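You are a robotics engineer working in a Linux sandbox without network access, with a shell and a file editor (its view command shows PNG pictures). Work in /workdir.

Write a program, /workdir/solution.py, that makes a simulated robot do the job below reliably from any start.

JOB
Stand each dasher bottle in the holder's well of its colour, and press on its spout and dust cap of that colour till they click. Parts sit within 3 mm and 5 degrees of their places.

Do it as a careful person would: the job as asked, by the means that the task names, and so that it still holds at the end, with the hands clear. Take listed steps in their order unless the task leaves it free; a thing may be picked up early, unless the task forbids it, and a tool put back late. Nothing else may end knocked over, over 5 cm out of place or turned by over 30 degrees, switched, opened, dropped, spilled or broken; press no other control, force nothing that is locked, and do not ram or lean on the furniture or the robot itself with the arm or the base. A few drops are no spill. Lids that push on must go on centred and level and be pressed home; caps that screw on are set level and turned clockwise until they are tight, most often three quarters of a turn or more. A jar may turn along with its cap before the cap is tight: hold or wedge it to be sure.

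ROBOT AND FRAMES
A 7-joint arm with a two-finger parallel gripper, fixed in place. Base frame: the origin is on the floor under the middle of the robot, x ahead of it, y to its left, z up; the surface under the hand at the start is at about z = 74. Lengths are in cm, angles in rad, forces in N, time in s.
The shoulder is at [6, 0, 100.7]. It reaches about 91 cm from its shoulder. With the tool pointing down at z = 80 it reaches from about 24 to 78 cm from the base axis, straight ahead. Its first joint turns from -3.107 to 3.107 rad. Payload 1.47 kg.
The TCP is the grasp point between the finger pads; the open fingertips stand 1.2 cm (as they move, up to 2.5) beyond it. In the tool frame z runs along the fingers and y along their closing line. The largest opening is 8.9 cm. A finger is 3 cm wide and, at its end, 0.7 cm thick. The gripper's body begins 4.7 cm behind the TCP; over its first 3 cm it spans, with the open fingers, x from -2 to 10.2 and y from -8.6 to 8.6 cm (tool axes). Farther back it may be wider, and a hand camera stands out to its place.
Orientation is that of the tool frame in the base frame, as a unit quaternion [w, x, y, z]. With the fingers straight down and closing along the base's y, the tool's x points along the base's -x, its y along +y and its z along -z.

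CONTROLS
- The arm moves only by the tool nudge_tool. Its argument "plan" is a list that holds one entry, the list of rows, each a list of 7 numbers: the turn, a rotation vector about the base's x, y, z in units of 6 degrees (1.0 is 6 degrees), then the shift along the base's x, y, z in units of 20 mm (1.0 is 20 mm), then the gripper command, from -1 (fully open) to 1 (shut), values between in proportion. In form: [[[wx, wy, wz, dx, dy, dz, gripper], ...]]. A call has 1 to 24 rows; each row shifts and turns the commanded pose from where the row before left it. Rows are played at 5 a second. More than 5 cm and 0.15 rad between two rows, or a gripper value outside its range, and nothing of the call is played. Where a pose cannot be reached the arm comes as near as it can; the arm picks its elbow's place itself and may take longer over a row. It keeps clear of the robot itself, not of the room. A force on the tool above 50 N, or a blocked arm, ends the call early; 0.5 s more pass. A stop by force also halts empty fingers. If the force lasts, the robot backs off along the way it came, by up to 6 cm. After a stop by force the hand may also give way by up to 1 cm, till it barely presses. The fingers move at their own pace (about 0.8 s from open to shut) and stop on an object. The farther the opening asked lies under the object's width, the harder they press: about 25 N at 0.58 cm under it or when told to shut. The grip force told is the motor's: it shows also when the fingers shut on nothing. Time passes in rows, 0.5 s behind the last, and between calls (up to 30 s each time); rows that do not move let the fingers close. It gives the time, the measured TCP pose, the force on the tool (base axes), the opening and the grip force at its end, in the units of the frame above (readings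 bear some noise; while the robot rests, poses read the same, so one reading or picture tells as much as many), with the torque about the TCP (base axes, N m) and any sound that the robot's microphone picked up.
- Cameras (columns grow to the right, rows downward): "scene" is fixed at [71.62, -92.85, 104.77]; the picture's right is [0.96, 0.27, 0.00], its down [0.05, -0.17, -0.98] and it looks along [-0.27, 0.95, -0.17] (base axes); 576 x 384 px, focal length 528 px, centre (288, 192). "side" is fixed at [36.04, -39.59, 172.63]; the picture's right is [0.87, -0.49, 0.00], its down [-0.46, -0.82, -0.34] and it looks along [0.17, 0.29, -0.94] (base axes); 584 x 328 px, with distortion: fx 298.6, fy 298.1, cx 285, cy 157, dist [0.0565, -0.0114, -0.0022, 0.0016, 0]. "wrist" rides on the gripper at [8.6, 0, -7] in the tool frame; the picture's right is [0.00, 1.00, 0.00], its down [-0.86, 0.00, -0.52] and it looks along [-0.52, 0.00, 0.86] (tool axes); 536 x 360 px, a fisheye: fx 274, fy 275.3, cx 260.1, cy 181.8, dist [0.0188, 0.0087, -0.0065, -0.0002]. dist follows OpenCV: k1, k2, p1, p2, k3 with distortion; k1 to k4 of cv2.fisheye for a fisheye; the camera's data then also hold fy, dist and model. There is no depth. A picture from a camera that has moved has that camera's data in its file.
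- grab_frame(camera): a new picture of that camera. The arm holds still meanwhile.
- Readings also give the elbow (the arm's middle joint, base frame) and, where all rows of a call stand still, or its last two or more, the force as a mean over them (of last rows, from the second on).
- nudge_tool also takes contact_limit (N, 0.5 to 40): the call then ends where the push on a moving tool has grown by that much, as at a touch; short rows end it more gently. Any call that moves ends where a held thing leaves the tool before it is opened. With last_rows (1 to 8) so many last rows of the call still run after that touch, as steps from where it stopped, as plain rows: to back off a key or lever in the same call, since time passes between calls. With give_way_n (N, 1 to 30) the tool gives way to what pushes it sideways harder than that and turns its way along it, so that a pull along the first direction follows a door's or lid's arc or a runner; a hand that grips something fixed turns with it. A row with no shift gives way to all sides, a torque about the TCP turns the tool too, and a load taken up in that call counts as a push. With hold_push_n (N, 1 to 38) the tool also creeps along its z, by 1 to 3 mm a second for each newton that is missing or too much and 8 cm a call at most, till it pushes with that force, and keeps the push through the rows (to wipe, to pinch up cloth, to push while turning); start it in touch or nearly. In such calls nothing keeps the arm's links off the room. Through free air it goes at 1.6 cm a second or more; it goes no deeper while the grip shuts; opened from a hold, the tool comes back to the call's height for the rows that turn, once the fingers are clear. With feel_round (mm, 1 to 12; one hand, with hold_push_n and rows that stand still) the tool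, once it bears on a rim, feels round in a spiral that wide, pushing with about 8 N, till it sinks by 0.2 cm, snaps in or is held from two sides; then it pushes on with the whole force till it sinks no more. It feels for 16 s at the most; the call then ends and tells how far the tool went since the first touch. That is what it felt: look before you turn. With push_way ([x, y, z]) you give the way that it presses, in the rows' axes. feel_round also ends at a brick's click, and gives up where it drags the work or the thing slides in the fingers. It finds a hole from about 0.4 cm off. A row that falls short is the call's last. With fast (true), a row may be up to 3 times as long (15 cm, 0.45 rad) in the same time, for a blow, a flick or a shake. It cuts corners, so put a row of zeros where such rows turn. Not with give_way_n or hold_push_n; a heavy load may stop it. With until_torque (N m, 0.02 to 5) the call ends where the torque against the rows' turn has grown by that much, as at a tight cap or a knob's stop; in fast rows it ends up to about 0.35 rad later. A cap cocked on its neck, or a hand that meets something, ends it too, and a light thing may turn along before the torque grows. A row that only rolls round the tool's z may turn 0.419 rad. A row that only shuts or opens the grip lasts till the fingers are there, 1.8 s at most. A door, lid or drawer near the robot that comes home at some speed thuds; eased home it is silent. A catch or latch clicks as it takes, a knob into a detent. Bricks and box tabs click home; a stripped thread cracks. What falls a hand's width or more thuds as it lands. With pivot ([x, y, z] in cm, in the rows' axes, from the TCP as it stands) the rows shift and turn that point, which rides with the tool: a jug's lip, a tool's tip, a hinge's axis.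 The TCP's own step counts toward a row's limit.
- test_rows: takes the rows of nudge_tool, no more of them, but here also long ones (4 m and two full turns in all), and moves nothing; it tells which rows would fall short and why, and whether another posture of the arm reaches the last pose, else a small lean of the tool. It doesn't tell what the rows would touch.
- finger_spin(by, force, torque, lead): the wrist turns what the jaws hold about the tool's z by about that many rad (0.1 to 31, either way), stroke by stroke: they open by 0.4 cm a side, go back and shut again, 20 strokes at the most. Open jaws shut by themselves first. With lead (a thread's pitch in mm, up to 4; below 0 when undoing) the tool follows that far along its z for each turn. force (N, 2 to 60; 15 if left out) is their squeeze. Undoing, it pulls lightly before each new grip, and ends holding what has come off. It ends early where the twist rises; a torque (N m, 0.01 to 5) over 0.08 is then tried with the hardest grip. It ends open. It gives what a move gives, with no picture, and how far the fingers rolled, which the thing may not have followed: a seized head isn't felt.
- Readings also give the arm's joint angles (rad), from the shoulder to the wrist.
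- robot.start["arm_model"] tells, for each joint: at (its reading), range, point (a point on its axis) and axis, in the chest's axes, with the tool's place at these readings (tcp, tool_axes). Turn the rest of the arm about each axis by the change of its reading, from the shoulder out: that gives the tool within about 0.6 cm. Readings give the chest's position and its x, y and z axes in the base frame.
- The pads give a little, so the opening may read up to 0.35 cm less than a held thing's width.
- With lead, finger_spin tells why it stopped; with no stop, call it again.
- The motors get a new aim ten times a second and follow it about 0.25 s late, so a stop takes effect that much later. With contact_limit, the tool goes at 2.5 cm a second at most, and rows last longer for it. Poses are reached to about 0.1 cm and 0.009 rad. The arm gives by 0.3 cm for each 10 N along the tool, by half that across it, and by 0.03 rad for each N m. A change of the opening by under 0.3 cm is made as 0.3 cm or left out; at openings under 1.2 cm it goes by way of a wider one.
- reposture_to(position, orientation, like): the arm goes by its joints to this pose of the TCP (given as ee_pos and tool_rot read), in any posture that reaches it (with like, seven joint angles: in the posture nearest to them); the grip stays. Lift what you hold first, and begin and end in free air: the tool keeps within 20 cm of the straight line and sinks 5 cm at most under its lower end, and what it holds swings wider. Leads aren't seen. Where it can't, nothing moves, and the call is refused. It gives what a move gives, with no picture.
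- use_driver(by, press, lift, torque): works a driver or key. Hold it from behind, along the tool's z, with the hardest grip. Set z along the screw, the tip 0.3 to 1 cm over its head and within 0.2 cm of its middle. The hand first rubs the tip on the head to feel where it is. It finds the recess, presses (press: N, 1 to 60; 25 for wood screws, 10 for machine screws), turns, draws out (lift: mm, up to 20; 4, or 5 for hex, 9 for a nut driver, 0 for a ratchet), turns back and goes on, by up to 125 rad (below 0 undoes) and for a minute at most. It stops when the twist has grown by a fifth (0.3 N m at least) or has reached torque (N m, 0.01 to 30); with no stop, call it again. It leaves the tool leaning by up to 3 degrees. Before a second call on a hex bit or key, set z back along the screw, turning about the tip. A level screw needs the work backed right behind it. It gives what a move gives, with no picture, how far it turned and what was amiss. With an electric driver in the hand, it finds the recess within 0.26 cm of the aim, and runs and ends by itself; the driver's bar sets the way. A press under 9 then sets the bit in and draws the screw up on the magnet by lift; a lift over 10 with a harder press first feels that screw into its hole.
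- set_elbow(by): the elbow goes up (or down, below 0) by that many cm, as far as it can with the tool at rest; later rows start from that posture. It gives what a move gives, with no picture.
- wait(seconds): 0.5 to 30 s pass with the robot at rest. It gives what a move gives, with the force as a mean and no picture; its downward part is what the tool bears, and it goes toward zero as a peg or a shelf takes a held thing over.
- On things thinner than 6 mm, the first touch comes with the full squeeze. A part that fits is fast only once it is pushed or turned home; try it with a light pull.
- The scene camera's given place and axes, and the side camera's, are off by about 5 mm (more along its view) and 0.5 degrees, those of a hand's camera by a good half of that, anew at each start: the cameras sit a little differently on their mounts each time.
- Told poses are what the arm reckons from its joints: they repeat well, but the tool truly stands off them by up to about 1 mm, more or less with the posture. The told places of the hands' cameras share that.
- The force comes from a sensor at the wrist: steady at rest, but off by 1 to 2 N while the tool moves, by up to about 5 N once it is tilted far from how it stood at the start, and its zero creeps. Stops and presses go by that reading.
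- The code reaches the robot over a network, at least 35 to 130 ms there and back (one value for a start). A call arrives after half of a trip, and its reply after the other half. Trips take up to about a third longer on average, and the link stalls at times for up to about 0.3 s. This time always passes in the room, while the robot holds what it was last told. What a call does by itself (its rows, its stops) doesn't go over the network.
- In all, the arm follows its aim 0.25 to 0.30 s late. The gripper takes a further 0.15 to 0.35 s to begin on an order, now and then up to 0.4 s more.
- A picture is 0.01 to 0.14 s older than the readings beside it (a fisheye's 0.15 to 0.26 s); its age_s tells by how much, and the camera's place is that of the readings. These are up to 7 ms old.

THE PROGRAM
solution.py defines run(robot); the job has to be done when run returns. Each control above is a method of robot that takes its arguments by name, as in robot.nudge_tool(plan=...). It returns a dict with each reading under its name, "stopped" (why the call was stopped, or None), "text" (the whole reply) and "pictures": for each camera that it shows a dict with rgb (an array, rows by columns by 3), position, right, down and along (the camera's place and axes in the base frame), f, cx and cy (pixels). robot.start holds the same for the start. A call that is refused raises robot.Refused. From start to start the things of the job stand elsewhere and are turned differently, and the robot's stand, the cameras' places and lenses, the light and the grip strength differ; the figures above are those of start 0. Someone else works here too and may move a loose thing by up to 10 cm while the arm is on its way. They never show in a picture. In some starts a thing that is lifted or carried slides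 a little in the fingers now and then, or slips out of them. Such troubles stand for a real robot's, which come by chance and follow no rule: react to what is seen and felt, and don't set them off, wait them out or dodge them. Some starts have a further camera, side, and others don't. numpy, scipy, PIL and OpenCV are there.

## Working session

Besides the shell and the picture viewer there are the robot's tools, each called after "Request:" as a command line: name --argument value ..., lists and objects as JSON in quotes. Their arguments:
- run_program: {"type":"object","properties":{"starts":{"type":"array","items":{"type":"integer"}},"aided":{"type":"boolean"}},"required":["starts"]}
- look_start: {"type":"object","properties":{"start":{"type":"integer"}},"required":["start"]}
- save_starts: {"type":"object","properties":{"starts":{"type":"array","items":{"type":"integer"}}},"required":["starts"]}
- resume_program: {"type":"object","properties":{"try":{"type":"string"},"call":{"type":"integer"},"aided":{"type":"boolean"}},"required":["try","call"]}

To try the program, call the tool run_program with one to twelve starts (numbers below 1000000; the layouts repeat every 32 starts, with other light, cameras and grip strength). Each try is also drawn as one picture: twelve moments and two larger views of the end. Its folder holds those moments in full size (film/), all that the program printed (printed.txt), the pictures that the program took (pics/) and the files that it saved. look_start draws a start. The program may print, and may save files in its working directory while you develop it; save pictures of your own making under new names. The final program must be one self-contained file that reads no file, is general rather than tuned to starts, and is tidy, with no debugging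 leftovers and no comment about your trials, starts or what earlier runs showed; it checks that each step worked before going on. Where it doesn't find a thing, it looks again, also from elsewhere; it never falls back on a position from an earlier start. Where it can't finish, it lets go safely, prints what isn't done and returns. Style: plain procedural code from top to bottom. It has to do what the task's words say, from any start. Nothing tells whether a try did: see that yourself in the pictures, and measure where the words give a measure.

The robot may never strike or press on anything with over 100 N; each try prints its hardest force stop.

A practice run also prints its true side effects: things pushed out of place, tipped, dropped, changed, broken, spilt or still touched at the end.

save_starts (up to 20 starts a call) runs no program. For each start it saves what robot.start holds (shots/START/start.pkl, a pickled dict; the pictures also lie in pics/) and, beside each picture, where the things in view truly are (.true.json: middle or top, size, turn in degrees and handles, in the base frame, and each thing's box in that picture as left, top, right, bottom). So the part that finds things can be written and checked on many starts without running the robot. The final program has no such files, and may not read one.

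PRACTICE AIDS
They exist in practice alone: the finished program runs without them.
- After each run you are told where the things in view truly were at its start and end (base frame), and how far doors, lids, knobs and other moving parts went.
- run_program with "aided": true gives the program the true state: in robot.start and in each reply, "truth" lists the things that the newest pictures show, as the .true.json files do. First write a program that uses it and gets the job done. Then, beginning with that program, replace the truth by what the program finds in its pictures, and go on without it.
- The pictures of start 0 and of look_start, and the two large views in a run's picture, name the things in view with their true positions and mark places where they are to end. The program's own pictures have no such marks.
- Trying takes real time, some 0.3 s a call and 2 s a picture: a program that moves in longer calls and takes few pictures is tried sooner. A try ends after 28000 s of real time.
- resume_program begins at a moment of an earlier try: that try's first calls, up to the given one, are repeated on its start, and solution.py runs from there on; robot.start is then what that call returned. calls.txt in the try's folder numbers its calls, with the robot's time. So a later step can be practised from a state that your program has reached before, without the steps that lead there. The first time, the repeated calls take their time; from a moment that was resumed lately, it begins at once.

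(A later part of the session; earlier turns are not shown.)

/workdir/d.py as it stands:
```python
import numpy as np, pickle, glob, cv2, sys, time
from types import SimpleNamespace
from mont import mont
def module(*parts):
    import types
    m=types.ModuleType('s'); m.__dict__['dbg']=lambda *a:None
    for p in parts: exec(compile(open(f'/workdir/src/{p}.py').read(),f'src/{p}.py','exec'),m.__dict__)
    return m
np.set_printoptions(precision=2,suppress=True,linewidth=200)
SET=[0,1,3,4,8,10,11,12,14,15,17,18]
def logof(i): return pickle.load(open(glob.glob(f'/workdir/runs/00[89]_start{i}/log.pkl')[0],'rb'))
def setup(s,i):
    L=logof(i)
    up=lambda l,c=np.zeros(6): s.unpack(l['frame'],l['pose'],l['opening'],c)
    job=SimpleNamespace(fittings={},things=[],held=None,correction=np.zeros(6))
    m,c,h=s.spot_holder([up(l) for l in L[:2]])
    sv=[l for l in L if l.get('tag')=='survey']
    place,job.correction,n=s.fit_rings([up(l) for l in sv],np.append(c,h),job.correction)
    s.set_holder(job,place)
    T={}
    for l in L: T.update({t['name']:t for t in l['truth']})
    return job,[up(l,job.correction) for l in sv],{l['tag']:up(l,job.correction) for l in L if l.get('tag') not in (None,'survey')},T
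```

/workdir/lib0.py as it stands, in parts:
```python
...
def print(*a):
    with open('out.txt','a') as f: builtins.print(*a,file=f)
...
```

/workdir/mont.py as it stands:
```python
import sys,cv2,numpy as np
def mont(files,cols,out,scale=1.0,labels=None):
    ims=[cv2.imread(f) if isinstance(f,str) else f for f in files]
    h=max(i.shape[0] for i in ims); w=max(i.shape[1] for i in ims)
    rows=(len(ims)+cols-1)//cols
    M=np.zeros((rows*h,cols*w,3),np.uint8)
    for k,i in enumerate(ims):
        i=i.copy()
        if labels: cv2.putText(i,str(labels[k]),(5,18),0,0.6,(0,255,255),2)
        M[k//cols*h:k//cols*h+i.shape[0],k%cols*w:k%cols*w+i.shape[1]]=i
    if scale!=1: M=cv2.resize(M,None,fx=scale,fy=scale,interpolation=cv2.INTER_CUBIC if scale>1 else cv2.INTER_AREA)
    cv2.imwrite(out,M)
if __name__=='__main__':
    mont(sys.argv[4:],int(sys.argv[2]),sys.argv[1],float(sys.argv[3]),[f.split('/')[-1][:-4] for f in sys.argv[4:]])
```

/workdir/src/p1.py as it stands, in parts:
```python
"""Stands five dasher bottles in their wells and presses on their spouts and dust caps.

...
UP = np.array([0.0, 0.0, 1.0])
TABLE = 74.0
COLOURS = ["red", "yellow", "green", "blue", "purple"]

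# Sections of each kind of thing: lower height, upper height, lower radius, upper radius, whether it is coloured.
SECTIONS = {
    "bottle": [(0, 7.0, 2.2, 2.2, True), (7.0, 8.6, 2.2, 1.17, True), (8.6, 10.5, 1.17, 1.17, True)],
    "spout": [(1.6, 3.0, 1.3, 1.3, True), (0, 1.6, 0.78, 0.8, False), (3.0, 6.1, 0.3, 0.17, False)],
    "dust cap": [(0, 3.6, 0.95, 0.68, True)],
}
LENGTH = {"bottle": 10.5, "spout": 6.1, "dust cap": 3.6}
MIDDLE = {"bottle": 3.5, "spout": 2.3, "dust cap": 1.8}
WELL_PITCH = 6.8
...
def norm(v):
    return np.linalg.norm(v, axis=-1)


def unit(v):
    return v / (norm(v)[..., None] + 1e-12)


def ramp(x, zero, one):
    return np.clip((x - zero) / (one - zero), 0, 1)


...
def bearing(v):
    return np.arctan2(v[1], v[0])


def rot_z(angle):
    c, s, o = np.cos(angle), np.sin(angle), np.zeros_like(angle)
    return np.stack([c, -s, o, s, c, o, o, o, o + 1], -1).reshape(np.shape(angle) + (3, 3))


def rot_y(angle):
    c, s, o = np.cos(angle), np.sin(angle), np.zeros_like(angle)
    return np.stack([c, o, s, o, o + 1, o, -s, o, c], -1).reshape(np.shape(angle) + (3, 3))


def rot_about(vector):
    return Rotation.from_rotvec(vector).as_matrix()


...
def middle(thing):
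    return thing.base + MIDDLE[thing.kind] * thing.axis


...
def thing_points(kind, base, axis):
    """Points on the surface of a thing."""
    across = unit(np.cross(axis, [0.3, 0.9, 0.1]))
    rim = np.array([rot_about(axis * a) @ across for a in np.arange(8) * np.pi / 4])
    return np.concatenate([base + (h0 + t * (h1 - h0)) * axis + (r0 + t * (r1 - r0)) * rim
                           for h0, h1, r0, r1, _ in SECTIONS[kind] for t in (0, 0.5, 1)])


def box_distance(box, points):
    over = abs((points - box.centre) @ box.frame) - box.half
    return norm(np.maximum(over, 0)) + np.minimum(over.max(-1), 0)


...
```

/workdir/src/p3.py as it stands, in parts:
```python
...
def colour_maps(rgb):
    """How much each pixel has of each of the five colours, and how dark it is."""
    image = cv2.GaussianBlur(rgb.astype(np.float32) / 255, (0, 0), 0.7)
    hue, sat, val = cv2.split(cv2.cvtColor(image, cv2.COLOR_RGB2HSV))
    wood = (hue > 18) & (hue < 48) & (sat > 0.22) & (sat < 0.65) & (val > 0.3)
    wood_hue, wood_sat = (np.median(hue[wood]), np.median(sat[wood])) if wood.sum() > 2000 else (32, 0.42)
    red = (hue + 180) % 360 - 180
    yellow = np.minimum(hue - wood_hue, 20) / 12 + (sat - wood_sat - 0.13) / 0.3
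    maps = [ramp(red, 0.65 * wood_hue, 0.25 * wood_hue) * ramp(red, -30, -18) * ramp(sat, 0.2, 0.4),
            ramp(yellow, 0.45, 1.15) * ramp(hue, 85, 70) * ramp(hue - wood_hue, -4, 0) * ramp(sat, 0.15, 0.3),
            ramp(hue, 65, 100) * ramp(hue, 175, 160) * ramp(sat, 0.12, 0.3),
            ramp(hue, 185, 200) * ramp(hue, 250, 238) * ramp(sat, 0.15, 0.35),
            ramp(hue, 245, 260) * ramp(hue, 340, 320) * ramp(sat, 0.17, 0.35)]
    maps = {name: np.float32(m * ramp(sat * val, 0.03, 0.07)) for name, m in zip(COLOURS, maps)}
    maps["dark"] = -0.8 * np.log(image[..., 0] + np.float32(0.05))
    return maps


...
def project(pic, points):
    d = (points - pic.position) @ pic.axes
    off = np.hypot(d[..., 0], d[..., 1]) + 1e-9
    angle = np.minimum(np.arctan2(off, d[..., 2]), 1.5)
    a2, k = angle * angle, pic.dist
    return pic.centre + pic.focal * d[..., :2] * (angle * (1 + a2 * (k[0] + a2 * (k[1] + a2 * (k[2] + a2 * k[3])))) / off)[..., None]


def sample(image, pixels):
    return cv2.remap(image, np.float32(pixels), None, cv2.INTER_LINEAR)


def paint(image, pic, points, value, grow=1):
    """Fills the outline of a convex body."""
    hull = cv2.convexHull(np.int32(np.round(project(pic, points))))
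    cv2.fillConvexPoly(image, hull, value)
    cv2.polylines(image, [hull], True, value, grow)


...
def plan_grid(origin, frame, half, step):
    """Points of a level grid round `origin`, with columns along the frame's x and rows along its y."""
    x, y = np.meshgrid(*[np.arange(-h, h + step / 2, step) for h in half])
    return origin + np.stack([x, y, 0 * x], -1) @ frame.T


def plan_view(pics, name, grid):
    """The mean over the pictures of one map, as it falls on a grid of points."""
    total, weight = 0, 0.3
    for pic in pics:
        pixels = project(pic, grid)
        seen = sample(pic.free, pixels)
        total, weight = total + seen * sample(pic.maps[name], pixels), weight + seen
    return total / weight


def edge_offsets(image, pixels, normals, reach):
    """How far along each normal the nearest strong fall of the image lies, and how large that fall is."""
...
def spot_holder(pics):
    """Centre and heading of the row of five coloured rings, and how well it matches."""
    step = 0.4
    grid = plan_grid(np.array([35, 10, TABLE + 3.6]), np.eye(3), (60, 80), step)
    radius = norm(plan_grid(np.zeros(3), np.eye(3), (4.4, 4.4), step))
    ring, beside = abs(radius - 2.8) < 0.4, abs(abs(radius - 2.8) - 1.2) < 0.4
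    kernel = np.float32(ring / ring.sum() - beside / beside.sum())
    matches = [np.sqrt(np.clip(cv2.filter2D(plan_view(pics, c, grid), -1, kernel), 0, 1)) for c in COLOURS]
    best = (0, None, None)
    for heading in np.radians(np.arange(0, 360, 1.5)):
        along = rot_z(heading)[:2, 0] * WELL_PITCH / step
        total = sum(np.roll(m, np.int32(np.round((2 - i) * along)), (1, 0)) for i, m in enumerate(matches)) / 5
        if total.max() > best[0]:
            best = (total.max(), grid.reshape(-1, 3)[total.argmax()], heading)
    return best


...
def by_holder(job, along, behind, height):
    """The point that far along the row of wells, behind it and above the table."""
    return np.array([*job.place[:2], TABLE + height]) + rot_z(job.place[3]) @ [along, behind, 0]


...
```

View /workdir/v/a.png

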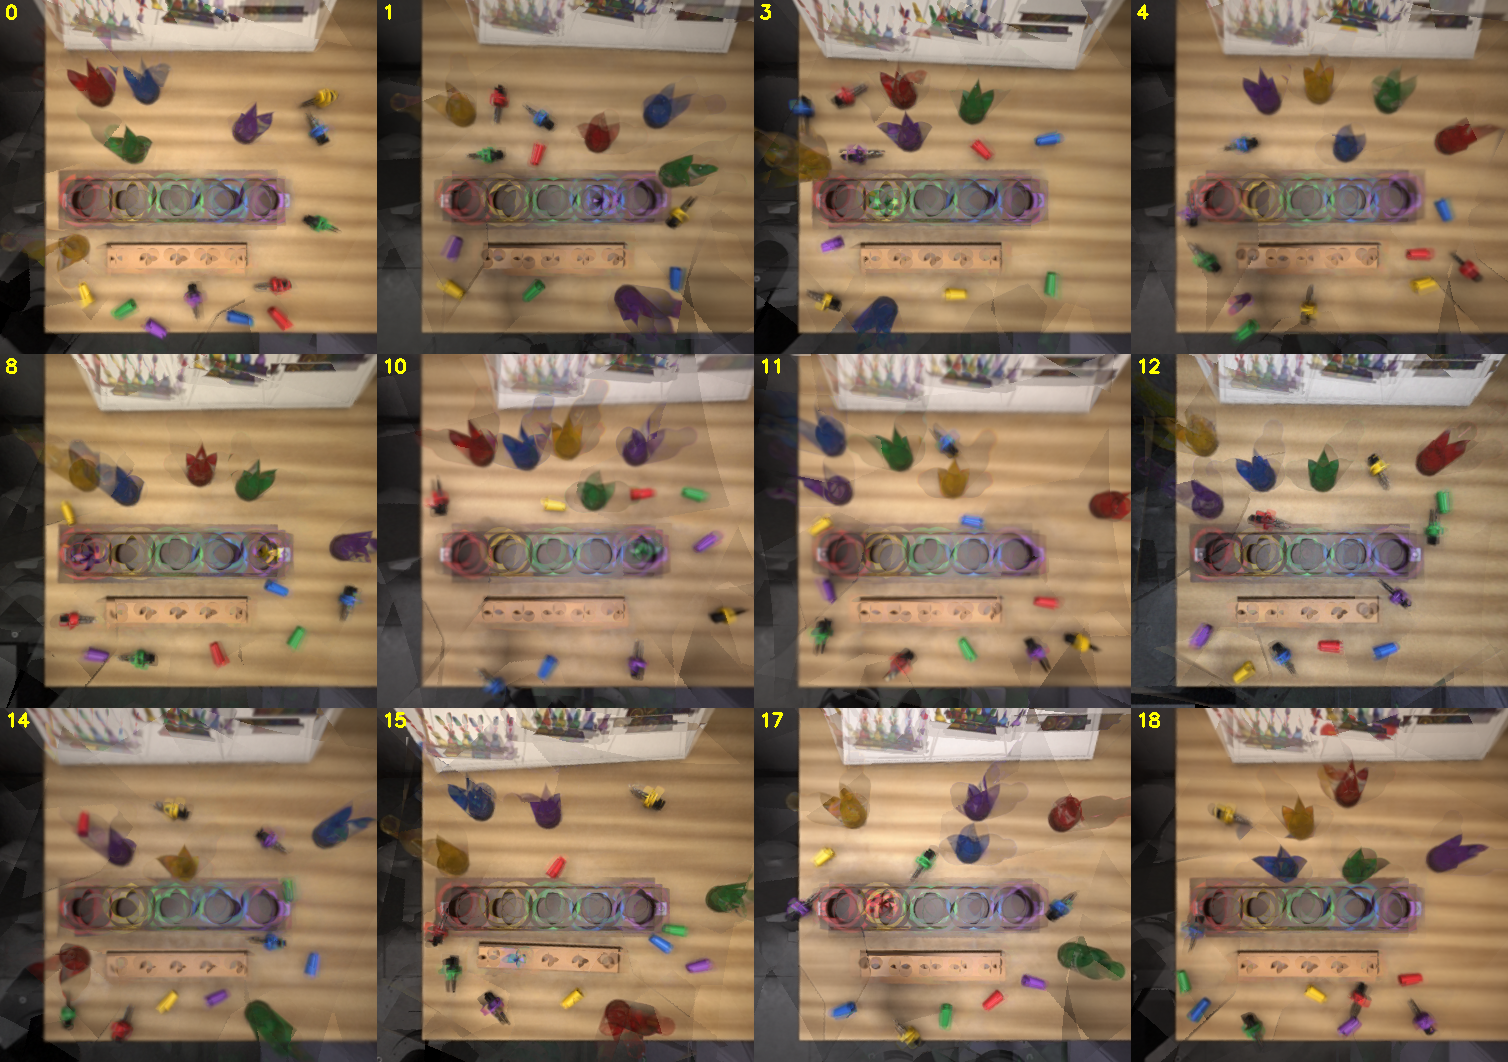

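```bash
cd /workdir && cat > src/p4.py <<'EOF'


# ---------------------------------------------------------------- finding the things

def outline(kind, base, axis, pic):
    """Points of a thing's silhouette, their outward normals in the picture, and whether each is coloured."""
    first = unit(np.cross(axis, base - pic.position + 1e-6))
    across = np.stack([first, np.cross(first, axis)])
    parts, hulls = [], []
    for h0, h1, r0, r1, coloured in SECTIONS[kind]:
        slope, eye = (r1 - r0) / (h1 - h0), pic.position - base - h0 * axis
        angles = np.linspace(0, 2 * np.pi, int(16 + 12 * r0), endpoint=False)
        spokes = np.stack([np.cos(angles), np.sin(angles)], 1) @ across
        grazing = r0 + slope * (eye @ axis)
        ends = [base + h0 * axis + r0 * spokes, base + h1 * axis + r1 * spokes]
        rims = [(spokes @ eye > grazing) != (eye @ axis < 0), (spokes @ eye > grazing) != (eye @ axis > h1 - h0)]
        points = [end[rim] for end, rim in zip(ends, rims)]
        tangents = [(spokes @ across[::-1].T * [1, -1] @ across)[rim] for rim in rims]
        if abs(grazing) < norm(across @ eye):
            t = np.linspace(0.1, 0.9, int(2 + 3 * (h1 - h0)))[:, None]
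            for angle in bearing(across @ eye) + np.array([1, -1]) * np.arccos(grazing / norm(across @ eye)):
                spoke = np.array([np.cos(angle), np.sin(angle)]) @ across
                points.append(base + (h0 + t * (h1 - h0)) * axis + (r0 + t * (r1 - r0)) * spoke)
                tangents.append(0 * t + axis + slope * spoke)
        points, tangents = np.concatenate(points), np.concatenate(tangents)
        pixels = project(pic, points)
        normals = unit(project(pic, points + 0.01 * tangents) - pixels)[:, ::-1] * [1, -1]
        normals *= np.sign(((pixels - project(pic, base + (h0 + h1) / 2 * axis)) * normals).sum(1))[:, None]
        parts.append((points, normals, np.full(len(points), coloured), pixels + 0.7 * normals))
        hulls.append(cv2.convexHull(np.float32(project(pic, np.concatenate(ends))))[:, 0] if coloured else None)
    shown = []
    for i, (points, normals, coloured, beside) in enumerate(parts):
        keep = np.ones(len(points), bool)
        for hull in (h for j, h in enumerate(hulls) if j != i and h is not None):
            side, to = np.roll(hull, -1, 0) - hull, beside[:, None] - hull
            keep &= (side[:, 0] * to[..., 1] < side[:, 1] * to[..., 0]).any(1)
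        shown.append((points[keep], normals[keep], coloured[keep]))
    return [np.concatenate(column) for column in zip(*shown)]


def box_corners(box):
    return box.centre + (np.indices((2, 2, 2)).reshape(3, 8).T * 2 - 1) * box.half @ box.frame.T


def unhidden(job, pic, thing, spot=None):
    """The mask of a picture without what would be taken for the thing or, if it is at `spot`, stand before it."""
    mask = pic.free.copy()
    well = COLOURS.index(thing.colour)
    rim = well_floor(job, well) + 2.6 * UP + 2.8 * rot_z(np.arange(25) * np.pi / 12)[:, :, 0]
    for a, b in zip(rim, rim[1:]):
        paint(mask, pic, np.stack([c + s * (c - rim[1:].mean(0)) for c in (a, b) for s in (-0.12, 0.12)]), 0, 3)
    for other in job.things:
        if other.base is None or other is thing:
            continue
        before = spot is None or other is job.held or norm((middle(other) - pic.position)[:2]) < norm((spot - pic.position)[:2])
        if other.colour == thing.colour or (before and (spot is not None or other.kind == "bottle")):
            for section in thing_points(other.kind, other.base, other.axis).reshape(-1, 24, 3):
                paint(mask, pic, section, 0, 5)
    for box in job.fittings.values() if spot is not None else ():
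        here, nearer = box_distance(box, np.stack([spot, spot + 0.1 * unit((pic.position - spot) * [1, 1, 0])]))
        if nearer < here - 0.01 and 0.3 < here < 12:
            paint(mask, pic, box_corners(box), 0, 3)
    return mask


def fit(thing, base, axis, views, spread, frame=np.eye(3), reaches=(5, 3, 2, 1.5)):
    """Fits a thing's outline to the edges in the views (pictures with their masks).

    `spread` tells how far it may shift along and turn about the axes of `frame`. The result has the place,
    the share of the outline that lies on an edge (match) and the share that is in view (shown).
    """
    arm, firmness = MIDDLE[thing.kind], np.asarray(spread, float) ** -2
    centre0, axis0, change = base + arm * axis, axis, np.zeros(6)
    for reach in np.repeat(reaches, 2):
        slopes, offsets, weights, total = [], [], [], 0
        for pic, mask in views:
            points, normals, coloured = outline(thing.kind, base, axis, pic)
            pixels = project(pic, points)
            by_colour, by_shade = (edge_offsets(pic.maps[name], pixels, normals, reach) for name in (thing.colour, "dark"))
            offset, size = np.where(coloured, by_colour, by_shade)
            ways = np.concatenate([frame.T[:, None] + 0 * points, np.cross(frame.T[:, None], points - base - arm * axis)])
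            seen = sample(mask, pixels[None])[0] > 0.99
            slopes.append(((project(pic, points + 0.01 * ways) - pixels) * normals).sum(2).T[seen] * 100)
            offsets.append(offset[seen])
            weights.append((ramp(size, 0.1, 0.5) * np.where(coloured, 1, 0.7))[seen])
            total += len(points)
        slopes, offsets, weights = map(np.concatenate, (slopes, offsets, weights))
        step = np.zeros(6)
        for _ in range(4):
            w = weights / (1 + ((offsets - slopes @ step) / (0.4 * reach)) ** 2) ** 2
            step = np.linalg.solve(slopes.T @ (slopes * w[:, None]) + np.diag(firmness), slopes.T @ (w * offsets) - change * firmness)
        change = change + step
        axis = rot_about(frame @ change[3:]) @ axis0
        base = centre0 + frame @ change[:3] - arm * axis
    match = (weights * np.exp(-0.5 * ((offsets - slopes @ step) / 0.9) ** 2)).sum() / (len(weights) + 10)
    return SimpleNamespace(kind=thing.kind, base=base, axis=axis, match=match, shown=len(weights) / total)


def well_floor(job, well):
    return by_holder(job, (well - 2) * WELL_PITCH, 0, 1.0)


def rest_places(job, kind, spot):
    """Ways in which a thing may rest with its middle over `spot`: pairs of base and axis."""
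    ground = sunk = TABLE
    for name, box in job.fittings.items():
        if name != "board" and box_distance(box, np.append(spot[:2], box.centre[2])) < -0.5:
            ground, sunk = box.centre[2] + box.half[2], TABLE + 1.0
    places = [(np.append(spot[:2], z), UP) for z in {ground, sunk}]
    if kind == "dust cap":
        places.append((np.append(spot[:2], ground + LENGTH[kind]), -UP))
    height, dip = {"bottle": (2.2, 0), "spout": (1.3, 0), "dust cap": (0.82, 0.072)}[kind]
    for heading in np.arange(12) * np.pi / 6:
        axis = (rot_z(heading) @ rot_y(dip))[:, 0]
        places.append((np.append(spot[:2], ground + height) - MIDDLE[kind] * axis, axis))
    return places


def slide_spread(axis):
    """The spread of a thing that may slide and turn on its support."""
    return [1, 1, 0.01, 0.001, 0.001, 0.001 if abs(axis[2]) > 0.9 else 0.5]


def colour_spots(job, thing, pics):
    """Places at which the pictures agree on seeing the thing's colour, the strongest first."""
    views = [(pic, unhidden(job, pic, thing)) for pic in pics]
    heights, blur = ([(1, 3, 5, 7), (2.2,)], 4) if thing.kind == "bottle" else ([(1.1,), (2.4,), (3.6,)], 1.6)
    grid = plan_grid(by_holder(job, 8, 4, 0), rot_z(job.place[3]), (40, 34), 0.3)
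    layers = np.stack([cv2.GaussianBlur(np.mean([plan_view(views, thing.colour, grid + h * UP) for h in group], 0), (0, 0), blur)
                       for group in heights])
    strength = layers.max(0) * (box_distance(job.fittings["board"], grid + 5 * UP) > 2)
    spots = []
    while len(spots) < 4 and strength.max() > 0.2:
        at = np.unravel_index(strength.argmax(), strength.shape)
        spots.append(grid[at] + np.mean(heights[layers[:, at[0], at[1]].argmax()]) * UP)
        strength[norm(grid - grid[at]) < 1 + 0.8 * blur] = 0
    return spots


def best_fit(job, thing, spot, pics):
    """The way of resting at `spot` that suits the pictures best."""
    views = [(pic, unhidden(job, pic, thing, spot)) for pic in pics]
    nearest = sorted(views, key=lambda v: norm(v[0].position - spot) + 50 * (1 - sample(v[1], project(v[0], spot[None, None]))[0, 0]))
    tries = [fit(thing, base, axis, nearest[:2], slide_spread(axis), reaches=(4, 2)) for base, axis in rest_places(job, thing.kind, spot)]
    tries = [fit(thing, t.base, t.axis, views, slide_spread(t.axis), reaches=(3, 2, 1.5)) for t in sorted(tries, key=lambda t: -t.match)[:4]]
    return max(tries, key=lambda t: t.match)
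EOF
python3 - <<'EOF'
t=open('/workdir/src/p3.py').read()
t=t.replace('''def plan_view(pics, name, grid):
    """The mean over the pictures of one map, as it falls on a grid of points."""
    total, weight = 0, 0.3
    for pic in pics:
        pixels = project(pic, grid)
        seen = sample(pic.free, pixels)''','''def plan_view(views, name, grid):
    """The mean over the views (pictures with their masks) of one map, as it falls on a grid of points."""
    total, weight = 0, 0.3
    for pic, mask in views:
        pixels = project(pic, grid)
        seen = sample(mask, pixels)''')
t=t.replace("matches = [np.sqrt(np.clip(cv2.filter2D(plan_view(pics, c, grid)","views = [(pic, pic.free) for pic in pics]\n    matches = [np.sqrt(np.clip(cv2.filter2D(plan_view(views, c, grid)")
open('/workdir/src/p3.py','w').write(t)
EOF
cat >> d.py <<'EOF'
def tname(t): return f"{t.colour} {'dasher bottle' if t.kind=='bottle' else t.kind}"
def centre(s,f): return f.base+f.axis*s.LENGTH[f.kind]/2
def board(s,job,v=23):
    f=s.rot_z(job.place[3])@s.rot_about([-s.BOARD_LEAN,0,0])
    job.fittings['board']=SimpleNamespace(centre=s.by_holder(job,0,v,0)+f@[0,15,15],frame=f,half=np.array([40,15,15.5]))
    job.fittings['block']=SimpleNamespace(centre=s.by_holder(job,0,-9.3,1.3),frame=s.rot_z(job.place[3]),half=s.BLOCK_HALF)
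def draw(s,pic,f,half=None,mask=None,size=240):
    P,n,t=s.outline(f.kind,f.base,f.axis,pic); uv=s.project(pic,P)
    c=((uv.max(0)+uv.min(0))/2).astype(int); half=half or int(np.ptp(uv,axis=0).max()*0.65+4)
    z=size/2/half
    M=np.array([[z,0,size/2-c[0]*z],[0,z,size/2-c[1]*z]])
    src=pic.rgb[:,:,::-1].copy()
    if mask is not None: src=np.uint8(src*(0.6+0.4*mask[...,None])+(1-mask[...,None])*[50,50,0])
    im=cv2.warpAffine(src,M,(size,size),flags=cv2.INTER_CUBIC)
    for q,k in zip(uv,t): cv2.circle(im,tuple((M@[*q,1]).round().astype(int)),1,(255,255,255) if k else (0,255,255),-1)
    return im
EOF
cat > a2.py <<'EOF'
from d import *
s=module('p1','p2','p3','p4')
for i in map(int,sys.argv[1:]):
    job,pics,close,T=setup(s,i); board(s,job); t0=time.time()
    job.things=[SimpleNamespace(kind=k,colour=c,base=None,axis=None) for k in s.SECTIONS for c in s.COLOURS]
    for th in job.things:
        tc=np.array(T[tname(th)]['centre'])
        spots=s.colour_spots(job,th,pics)
        if th.kind=='bottle': spots=spots[:1]
        fs=[s.best_fit(job,th,sp,pics) for sp in spots]
        good=[f for f in fs if np.linalg.norm(centre(s,f)-tc)<0.7]; bad=[f for f in fs if np.linalg.norm(centre(s,f)-tc)>=0.7]
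        print(i,th.colour[:3],th.kind[:3],'good',[(round(f.match,2),round(f.shown,2),(centre(s,f)-tc).round(2).tolist()) for f in good][:1],'bad',[round(f.match,2) for f in bad])
        if th.kind=='bottle': th.base,th.axis=fs[0].base,fs[0].axis
    print(time.time()-t0)
EOF
python3 a2.py 0 8 | sed 's/np.float64//g' 
```

```text
0 red bot good [((0.33), 0.92, [0.2, 0.31, 0.05])] bad []
0 yel bot good [((0.3), 0.7, [0.02, 0.32, 0.05])] bad []
0 gre bot good [((0.22), 0.92, [0.23, 0.38, 0.05])] bad []
0 blu bot good [((0.24), 0.83, [0.21, 0.36, 0.05])] bad []
0 pur bot good [((0.22), 1.0, [-0.18, 0.63, 0.05])] bad []
0 red spo good [((0.41), 0.98, [-0.17, 0.07, 0.0])] bad [(0.26), (0.25)]
0 yel spo good [((0.52), 1.0, [0.01, -0.07, 0.0])] bad [(0.29), (0.37), (0.24)]
0 gre spo good [((0.48), 1.0, [-0.0, -0.06, 0.0])] bad [(0.26), (0.27)]
0 blu spo good [((0.36), 1.0, [-0.07, 0.11, -0.0])] bad [(0.24), (0.22)]
0 pur spo good [((0.45), 0.83, [-0.05, -0.06, 0.0])] bad [(0.2), (0.23), (0.18)]
0 red dus good [((0.68), 0.82, [-0.03, 0.13, 0.02])] bad [(0.4), (0.37)]
0 yel dus good [((0.75), 0.67, [0.04, -0.01, 0.02])] bad [(0.35), (0.35)]
0 gre dus good [((0.71), 1.0, [0.1, -0.05, 0.02])] bad [(0.32), (0.26)]
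0 blu dus good [((0.7), 0.54, [-0.02, 0.13, 0.02])] bad [(0.44), (0.31)]
0 pur dus good [((0.65), 1.0, [-0.09, -0.18, 0.02])] bad [(0.37), (0.26)]
9.070865392684937
8 red bot good [((0.25), 0.98, [0.09, 0.42, 0.05])] bad []
8 yel bot good [((0.28), 0.78, [0.01, -0.24, 0.05])] bad []
8 gre bot good [((0.26), 1.0, [0.56, -0.22, 0.05])] bad []
8 blu bot good [((0.2), 0.86, [-0.14, 0.53, 0.05])] bad []
8 pur bot good [((0.19), 0.96, [0.4, 0.5, 0.05])] bad []
8 red spo good [((0.43), 0.6, [0.14, 0.04, -0.0])] bad [(0.25), (0.19)]
8 yel spo good [((0.48), 1.0, [0.26, 0.04, -0.05])] bad [(0.26), (0.22), (0.09)]
8 gre spo good [((0.39), 1.0, [0.03, -0.06, -0.0])] bad [(0.24), (0.16), (0.17)]
8 blu spo good [((0.38), 0.96, [0.23, 0.02, -0.0])] bad [(0.29), (0.25)]
8 pur spo good [((0.45), 1.0, [0.17, -0.01, -0.05])] bad [(0.25), (0.15)]
8 red dus good [((0.81), 0.76, [0.25, -0.15, 0.02])] bad [(0.42), (0.26)]
8 yel dus good [((0.78), 0.79, [0.09, 0.07, 0.02])] bad [(0.3), (0.3)]
8 gre dus good [((0.8), 0.79, [0.22, -0.09, 0.02])] bad [(0.45), (0.31)]
8 blu dus good [((0.77), 0.85, [0.19, 0.01, 0.02])] bad [(0.45), (0.45)]
8 pur dus good [((0.73), 0.78, [0.17, -0.05, 0.02])] bad [(0.28), (0.23)]
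8.949857234954834
```

```bash
cd /workdir && cat > a3.py <<'EOF'
from d import *
s=module('p1','p2','p3','p4')
ims=[]
for i,v in ((0,2),(8,0),(14,4)):
    job,pics,close,T=setup(s,i); board(s,job)
    row=[]
    for c in s.COLOURS:
        tc=np.array(T[c+' dasher bottle']['centre']); f=SimpleNamespace(kind='bottle',base=np.array([tc[0],tc[1],74.]),axis=s.UP)
        p=pics[v]
        ims.append(draw(s,p,f,size=300))
        q=SimpleNamespace(**p.__dict__); q.rgb=np.uint8(np.repeat(p.maps[c][...,None],3,2)*200)
        if i==0: row.append(draw(s,q,f,size=300))
    ims+=row
mont(ims,5,'v/a.png')
EOF
python3 a3.py
```

```text
(no output)
```

View /workdir/v/a.png

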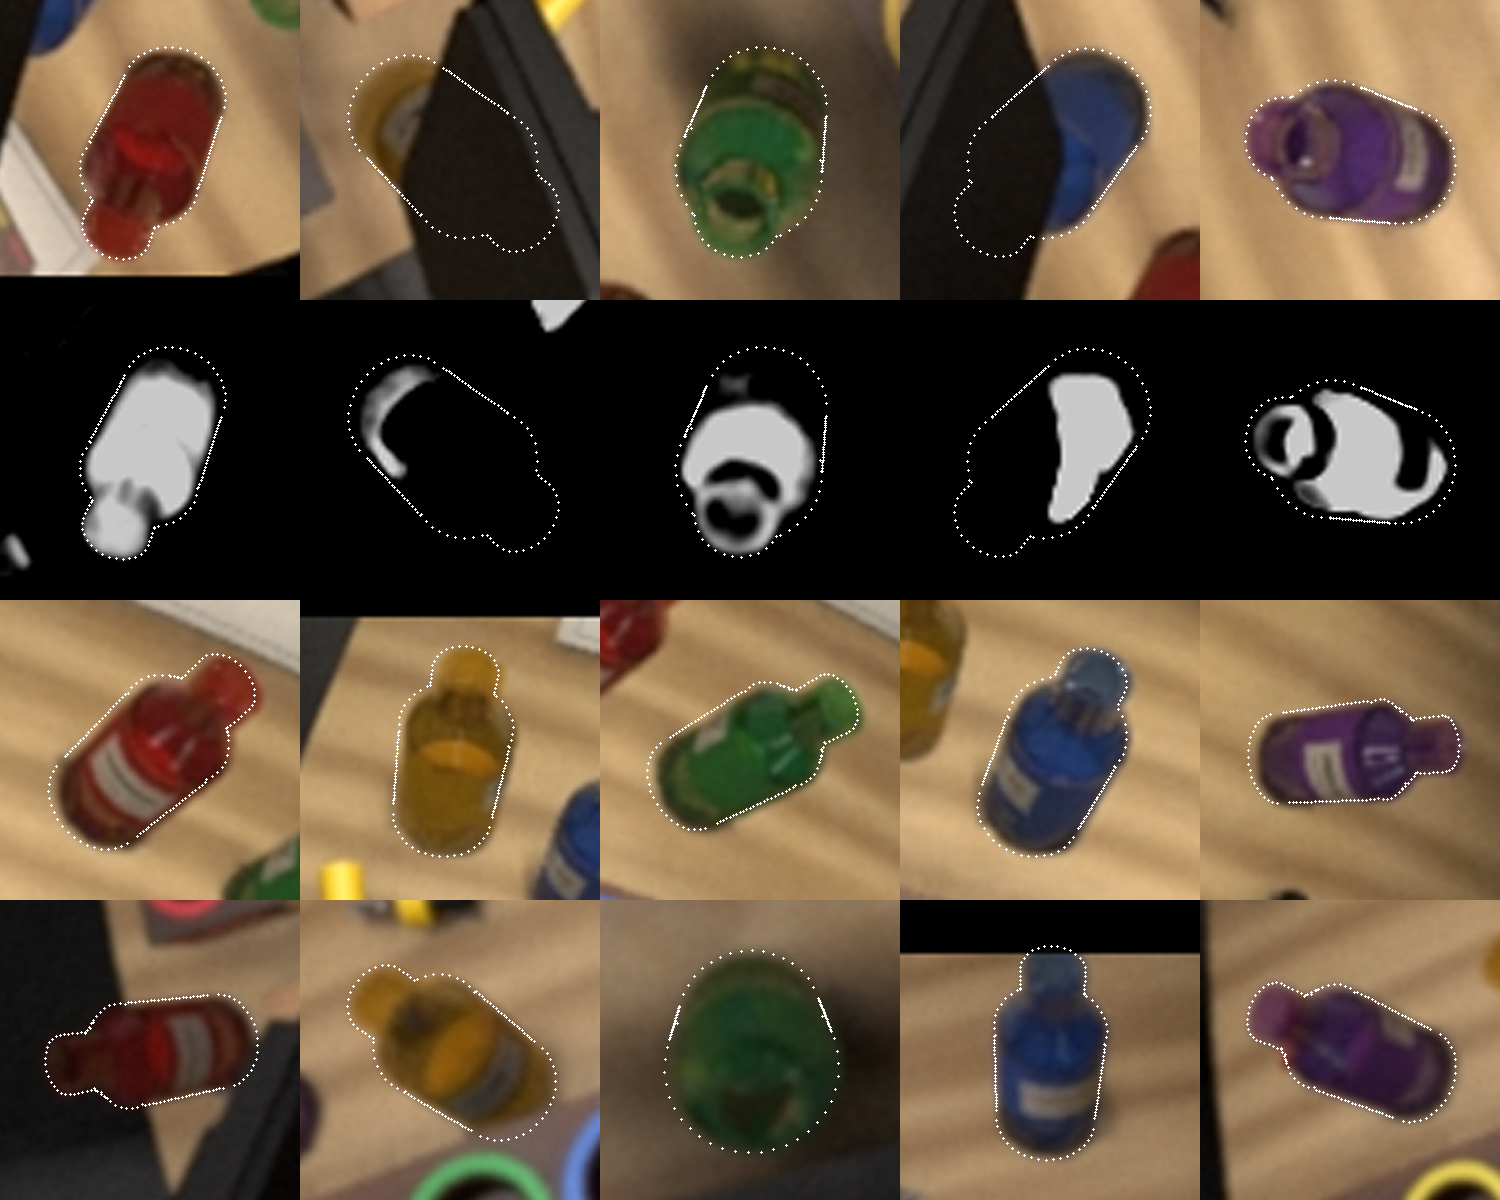

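```bash
cd /workdir && python3 - <<'EOF'
t=open('src/p3.py').read()
t=t.replace('''maps["dark"] = -0.8 * np.log(image[..., 0] + np.float32(0.05))''','''maps["dark"] = -np.log(image + np.float32(0.08)).mean(2)''')
open('src/p3.py','w').write(t)
t=open('src/p4.py').read()
t=t.replace("np.where(coloured, by_colour, by_shade)","np.where(coloured & (thing.kind != \"bottle\"), by_colour, by_shade)")
open('src/p4.py','w').write(t)
EOF
cat > a3.py <<'EOF'
from d import *
s=module('p1','p2','p3','p4')
ims=[]
for i in (0,8,15):
    job,pics,close,T=setup(s,i); board(s,job)
    row=[]
    for c in s.COLOURS:
        th=SimpleNamespace(kind='spout',colour=c,base=None)
        tc=np.array(T[c+' spout']['centre']); p=close[c+' spout']
        f=s.best_fit(job,th,tc,[p]+pics[:2]); print(c,f.match.round(2),centre(s,f)-tc)
        ims.append(draw(s,p,f,half=38,size=300))
        q=SimpleNamespace(**p.__dict__); q.rgb=np.uint8(np.stack([p.maps[c]*200,np.clip(p.maps['dark']*100,0,255),np.clip(p.maps['dark']*100,0,255)],2))
        if i==0: row.append(draw(s,q,f,half=38,size=300))
    ims+=row
mont(ims,5,'v/a.png')
EOF
python3 a3.py; python3 a2.py 0 8 | sed 's/np.float64//g' | grep bot
```

```text
red 0.46 [-0.13  0.04  0.  ]
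yellow 0.48 [-0.09  0.    0.  ]
green 0.49 [-0.01 -0.06  0.  ]
blue 0.38 [ 0.04  0.1  -0.  ]
purple 0.46 [-0.01 -0.06  0.  ]
red 0.41 [ 0.09  0.09 -0.  ]
yellow 0.41 [ 0.3   0.01 -0.05]
green 0.41 [ 0.17 -0.03 -0.  ]
blue 0.37 [ 0.21 -0.2  -0.  ]
purple 0.7 [ 0.18  0.04 -0.05]
red 0.52 [ 0.03  0.07 -0.  ]
yellow 0.49 [-0.02 -0.08  0.  ]
green 0.55 [-0.1  -0.02 -0.  ]
blue 0.48 [ 0.1  -0.01  0.15]
purple 0.55 [-0.   -0.08 -0.  ]
0 red bot good [((0.55), 0.93, [-0.05, -0.16, 0.05])] bad []
0 yel bot good [((0.38), 0.69, [-0.02, -0.1, 0.05])] bad []
0 gre bot good [((0.53), 0.93, [0.07, 0.02, 0.05])] bad []
0 blu bot good [((0.5), 0.84, [0.02, 0.02, 0.05])] bad []
0 pur bot good [((0.47), 1.0, [-0.04, 0.05, 0.05])] bad []
8 red bot good [((0.6), 0.98, [0.32, 0.15, 0.05])] bad []
8 yel bot good [((0.4), 0.78, [0.24, -0.01, 0.05])] bad []
8 gre bot good [((0.56), 1.0, [0.29, 0.11, 0.05])] bad []
8 blu bot good [((0.51), 0.87, [0.1, 0.14, 0.05])] bad []
8 pur bot good [((0.55), 0.95, [0.44, -0.03, 0.05])] bad []
```

View /workdir/v/a.png

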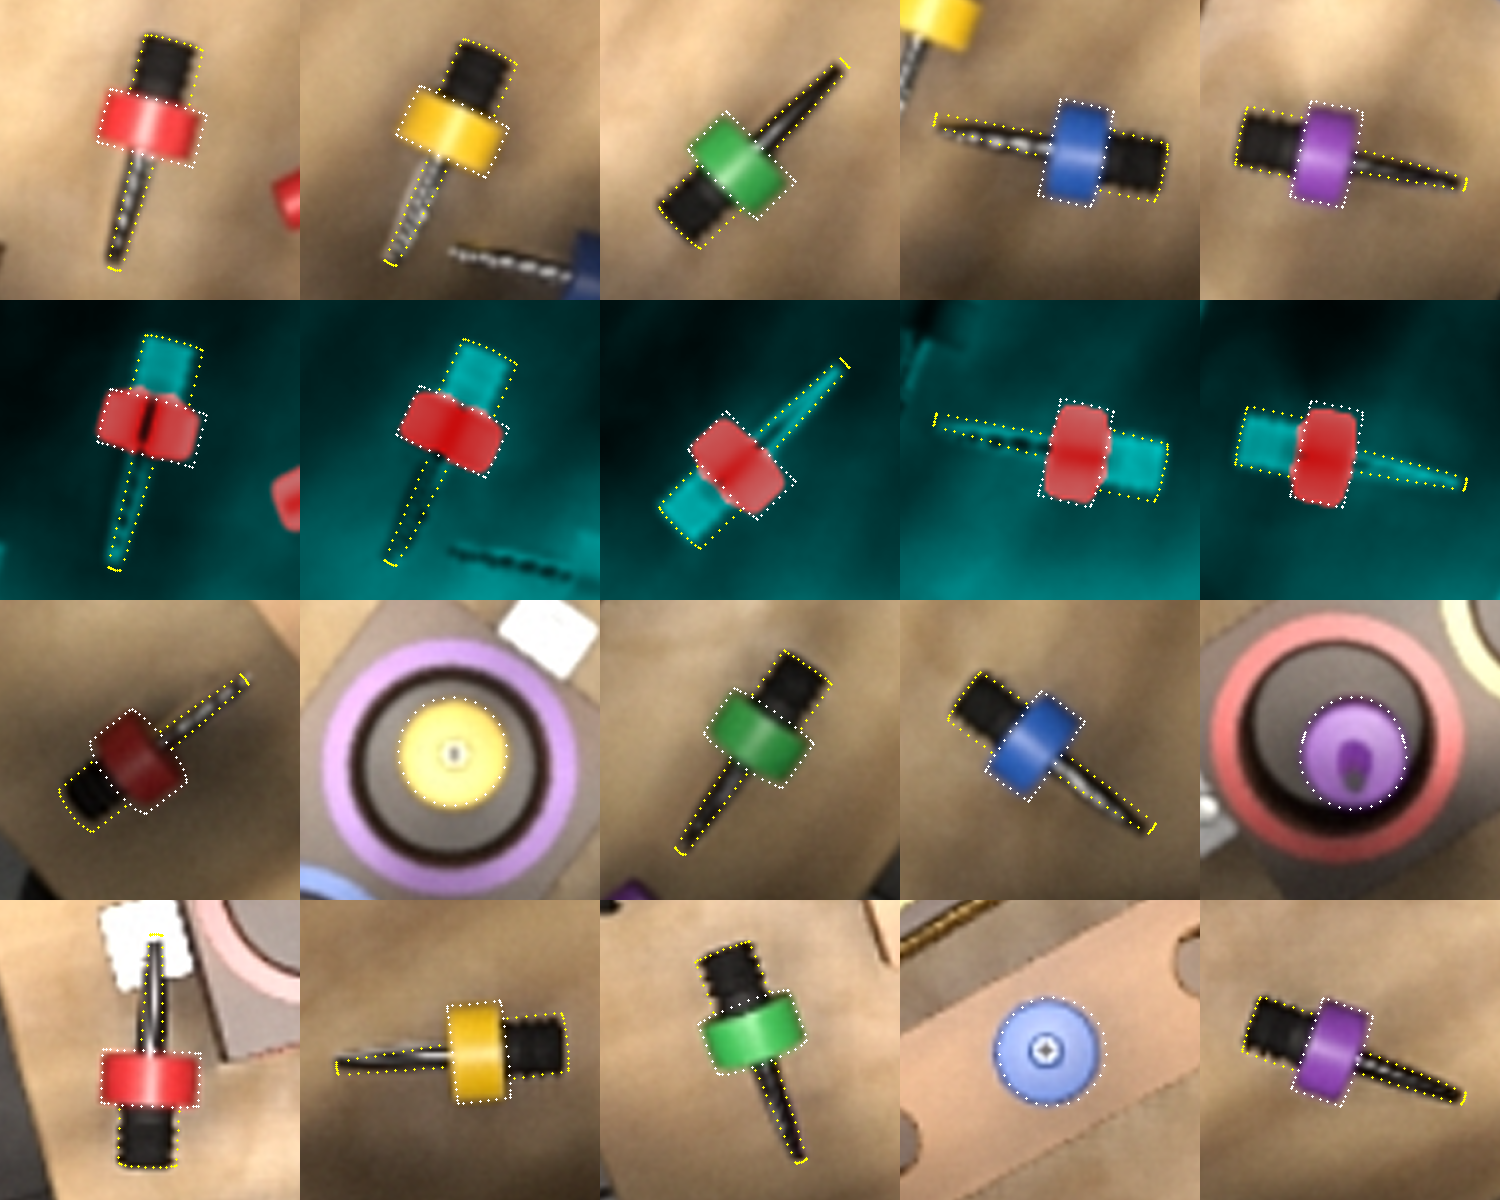

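```bash
cd /workdir && python3 - <<'EOF'
t=open('src/p1.py').read()
a=t.index("# Sections of each kind"); b=t.index("LENGTH =")
t=t[:a]+'''# Sections of each kind of thing: lower and upper height, lower and upper radius, and what it is made of.
PLASTIC, GLASS, RUBBER, STEEL = range(4)
SECTIONS = {
    "bottle": [(0, 7.0, 2.2, 2.2, GLASS), (7.0, 8.6, 2.2, 1.17, GLASS), (8.6, 10.5, 1.17, 1.17, GLASS)],
    "spout": [(1.6, 3.0, 1.3, 1.3, PLASTIC), (0, 1.6, 0.78, 0.8, RUBBER), (3.0, 6.1, 0.36, 0.17, STEEL)],
    "dust cap": [(0, 3.6, 0.95, 0.68, PLASTIC)],
}
'''+t[b:]
open('src/p1.py','w').write(t)
t=open('src/p4.py').read()
t=t.replace("and whether each is coloured.","and what each is made of.")
t=t.replace("for h0, h1, r0, r1, coloured in SECTIONS[kind]:","for h0, h1, r0, r1, stuff in SECTIONS[kind]:").replace("np.full(len(points), coloured)","np.full(len(points), stuff)")
t=t.replace("[:, 0] if coloured else None)","[:, 0] if stuff <= GLASS else None)")
t=t.replace("(points, normals, coloured, beside)","(points, normals, stuff, beside)").replace("coloured[keep]","stuff[keep]")
a=t.index("def fit("); b=t.index("def well_floor")
t=t[:a]+'''def fit(thing, base, axis, views, spread, frame=np.eye(3), reaches=(5, 3, 2, 1.5)):
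    """Fits a thing's outline to the edges in the views (pictures with their masks).

    `spread` tells how far it may shift along and turn about the axes of `frame`. The result has the place,
    the share of the outline that lies on an edge (match) and the share that is in view (shown).
    """
    arm, firmness = MIDDLE[thing.kind], np.append(spread, [0.12, 0.12]) ** -2.0
    centre, first_axis, change = base + arm * axis, axis, np.zeros(8)
    for reach in np.repeat(reaches, 2):
        rows = []
        for pic, mask in views:
            points, normals, stuff = outline(thing.kind, base, axis, pic)
            pixels = project(pic, points)
            by_colour, by_shade = (edge_offsets(pic.maps[name], pixels, normals, reach) for name in (thing.colour, "dark"))
            offset, size = np.where(stuff == PLASTIC, by_colour, by_shade)
            ways = np.concatenate([frame.T[:, None] + 0 * points, np.cross(frame.T[:, None], points - base - arm * axis)])
            slopes = ((project(pic, points + 0.01 * ways) - pixels) * normals).sum(2) * 100
            rows.append([*slopes, stuff == PLASTIC, stuff != PLASTIC, offset, ramp(size, 0.08, 0.4),
                         np.where(stuff == STEEL, 0.25, 1), sample(mask, pixels[None])[0] > 0.99])
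        *slopes, offsets, sharp, worth, seen = np.concatenate(rows, 1)
        slopes, step, change[6:] = np.transpose(slopes), np.zeros(8), 0
        for _ in range(4):
            w = sharp * worth * seen / (1 + ((offsets - slopes @ step) / (0.4 * reach)) ** 2) ** 2
            step = np.linalg.solve(slopes.T @ (slopes * w[:, None]) + np.diag(firmness), slopes.T @ (w * offsets) - change * firmness)
        change = change + step
        axis = rot_about(frame @ change[3:6]) @ first_axis
        base = centre + frame @ change[:3] - arm * axis
    match = (sharp * worth * seen) @ np.exp(-0.5 * ((offsets - slopes @ step) / 0.9) ** 2) / (worth @ seen + 10)
    return SimpleNamespace(kind=thing.kind, base=base, axis=axis, match=match, shown=worth @ seen / worth.sum())


'''+t[b:]
open('src/p4.py','w').write(t)
t=open('d.py').read()
t=t.replace("if k else (0,255,255)","if k<2 else (0,255,255)")
open('d.py','w').write(t)
EOF
cat > a2.py <<'EOF'
from d import *
s=module('p1','p2','p3','p4')
for i in map(int,sys.argv[1:]):
    job,pics,close,T=setup(s,i); board(s,job); t0=time.time()
    job.things=[SimpleNamespace(kind=k,colour=c,base=None,axis=None) for k in s.SECTIONS for c in s.COLOURS]
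    line={}
    for th in job.things:
        tc=np.array(T[tname(th)]['centre'])
        spots=s.colour_spots(job,th,pics)
        if th.kind=='bottle': spots=spots[:2]
        fs=[s.best_fit(job,th,sp,pics) for sp in spots]
        good=[f for f in fs if np.linalg.norm(centre(s,f)-tc)<0.7]; bad=[f for f in fs if np.linalg.norm(centre(s,f)-tc)>=0.7]
        g=max(good,key=lambda f:f.match) if good else None
        line.setdefault(th.kind,[]).append((f"{g.match:.2f}/{max([f.match for f in bad]+[0]):.2f} e{np.linalg.norm(centre(s,g)-tc):.2f}" if g else 'MISSING       ').replace('0.','.'))
        if th.kind=='bottle': th.base,th.axis=fs[0].base,fs[0].axis
    for k,v in line.items(): print(f'{i:2d}',k[:3],' | '.join(v))
EOF
(OMP_NUM_THREADS=1 python3 a2.py 0 1 3 4 8 10 > /tmp/o1 &  OMP_NUM_THREADS=1 python3 a2.py 11 12 14 15 17 18 > /tmp/o2; wait); cat /tmp/o1 /tmp/o2 | sort -k2,2 -s
```

```text
 0 bot .75/.11 e.11 | .53/.17 e.08 | .71/.10 e.05 | .69/.10 e.09 | .66/.11 e.08
 1 bot .89/.14 e.05 | .62/.04 e.11 | .74/.05 e.13 | .69/.06 e.10 | .66/.34 e.13
 3 bot .79/.05 e.11 | .29/.05 e.11 | .83/.26 e.14 | .51/.14 e.06 | .71/.08 e.07
 4 bot .77/.06 e.13 | .57/.04 e.14 | .69/.08 e.11 | .81/.04 e.13 | .76/.10 e.06
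 8 bot .82/.07 e.29 | .55/.26 e.23 | .78/.06 e.27 | .68/.08 e.18 | .71/.24 e.38
10 bot .79/.08 e.20 | .57/.05 e.29 | .83/.21 e.21 | .71/.09 e.18 | .56/.02 e.32
11 bot .79/.07 e.18 | .52/.06 e.15 | .80/.03 e.08 | .53/.13 e.15 | .63/.09 e.11
12 bot .81/.09 e.20 | .44/.16 e.14 | .89/.09 e.15 | .85/.05 e.11 | .68/.07 e.20
14 bot .71/.09 e.10 | .51/.04 e.07 | .44/.19 e.20 | .57/.06 e.08 | .57/.06 e.06
15 bot .68/.13 e.09 | .57/.05 e.08 | .82/.10 e.08 | MISSING        | .82/.06 e.11
17 bot .78/.27 e.14 | .67/.07 e.10 | .73/.13 e.09 | .84/.06 e.07 | .73/.09 e.11
18 bot .78/.10 e.08 | .68/.11 e.07 | .78/.08 e.12 | .64/.06 e.09 | .80/.09 e.09
 0 dus .71/.40 e.21 | .76/.36 e.06 | .72/.33 e.11 | .73/.45 e.11 | .65/.37 e.20
 1 dus .84/.37 e.13 | .74/.47 e.18 | .78/.42 e.20 | .71/.36 e.09 | .76/.26 e.14
 3 dus .80/.50 e.09 | .81/.52 e.03 | .79/.33 e.03 | .78/.39 e.11 | .76/.53 e.06
 4 dus .75/.45 e.09 | .75/.37 e.09 | .71/.48 e.32 | .70/.38 e.08 | .53/.45 e.02
 8 dus .81/.42 e.29 | .78/.31 e.12 | .82/.45 e.28 | .79/.45 e.22 | .76/.28 e.17
10 dus .77/.40 e.22 | .80/.45 e.24 | .75/.32 e.32 | .73/.41 e.09 | .76/.37 e.33
11 dus .78/.42 e.09 | .72/.30 e.12 | .75/.39 e.08 | .74/.35 e.17 | .71/.32 e.15
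12 dus .80/.44 e.11 | .74/.44 e.03 | .83/.54 e.13 | .82/.34 e.11 | .79/.40 e.07
14 dus .72/.38 e.08 | .78/.43 e.12 | .63/.37 e.19 | .75/.47 e.11 | .75/.45 e.09
15 dus .86/.44 e.10 | .82/.48 e.11 | .86/.41 e.04 | .83/.37 e.08 | .80/.41 e.02
17 dus .83/.43 e.05 | .83/.44 e.05 | .82/.48 e.09 | .74/.41 e.04 | .85/.45 e.05
18 dus .80/.44 e.20 | .83/.49 e.09 | .73/.31 e.06 | .70/.44 e.14 | .77/.36 e.19
 0 spo .61/.37 e.17 | .68/.46 e.06 | .64/.35 e.06 | .56/.31 e.10 | .61/.31 e.13
 1 spo .62/.36 e.20 | .69/.32 e.06 | .65/.35 e.28 | .61/.36 e.25 | .66/.34 e.10
 3 spo .67/.34 e.11 | .68/.37 e.14 | .65/.36 e.09 | .49/.37 e.34 | .60/.39 e.07
 4 spo .58/.46 e.24 | .59/.31 e.14 | .57/.36 e.23 | .54/.31 e.13 | .57/.24 e.25
 8 spo .61/.32 e.23 | .56/.33 e.26 | .61/.31 e.11 | .58/.39 e.31 | .54/.31 e.18
10 spo .66/.34 e.30 | .66/.35 e.44 | .66/.34 e.29 | .43/.30 e.29 | .54/.48 e.38
11 spo .64/.37 e.22 | .71/.42 e.26 | .57/.36 e.14 | .52/.42 e.14 | .66/.29 e.30
12 spo .68/.35 e.22 | .67/.34 e.17 | .71/.34 e.21 | .73/.33 e.17 | .65/.36 e.10
14 spo .54/.50 e.32 | .61/.36 e.19 | .49/.39 e.12 | .54/.31 e.13 | .63/.33 e.18
15 spo .68/.34 e.16 | .69/.37 e.11 | .69/.36 e.09 | .53/.46 e.20 | .69/.30 e.06
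17 spo .61/.32 e.06 | .66/.31 e.04 | .69/.31 e.04 | .70/.34 e.18 | .50/.33 e.16
18 spo .69/.35 e.20 | .60/.37 e.14 | .63/.37 e.28 | .62/.38 e.10 | .66/.46 e.39
```

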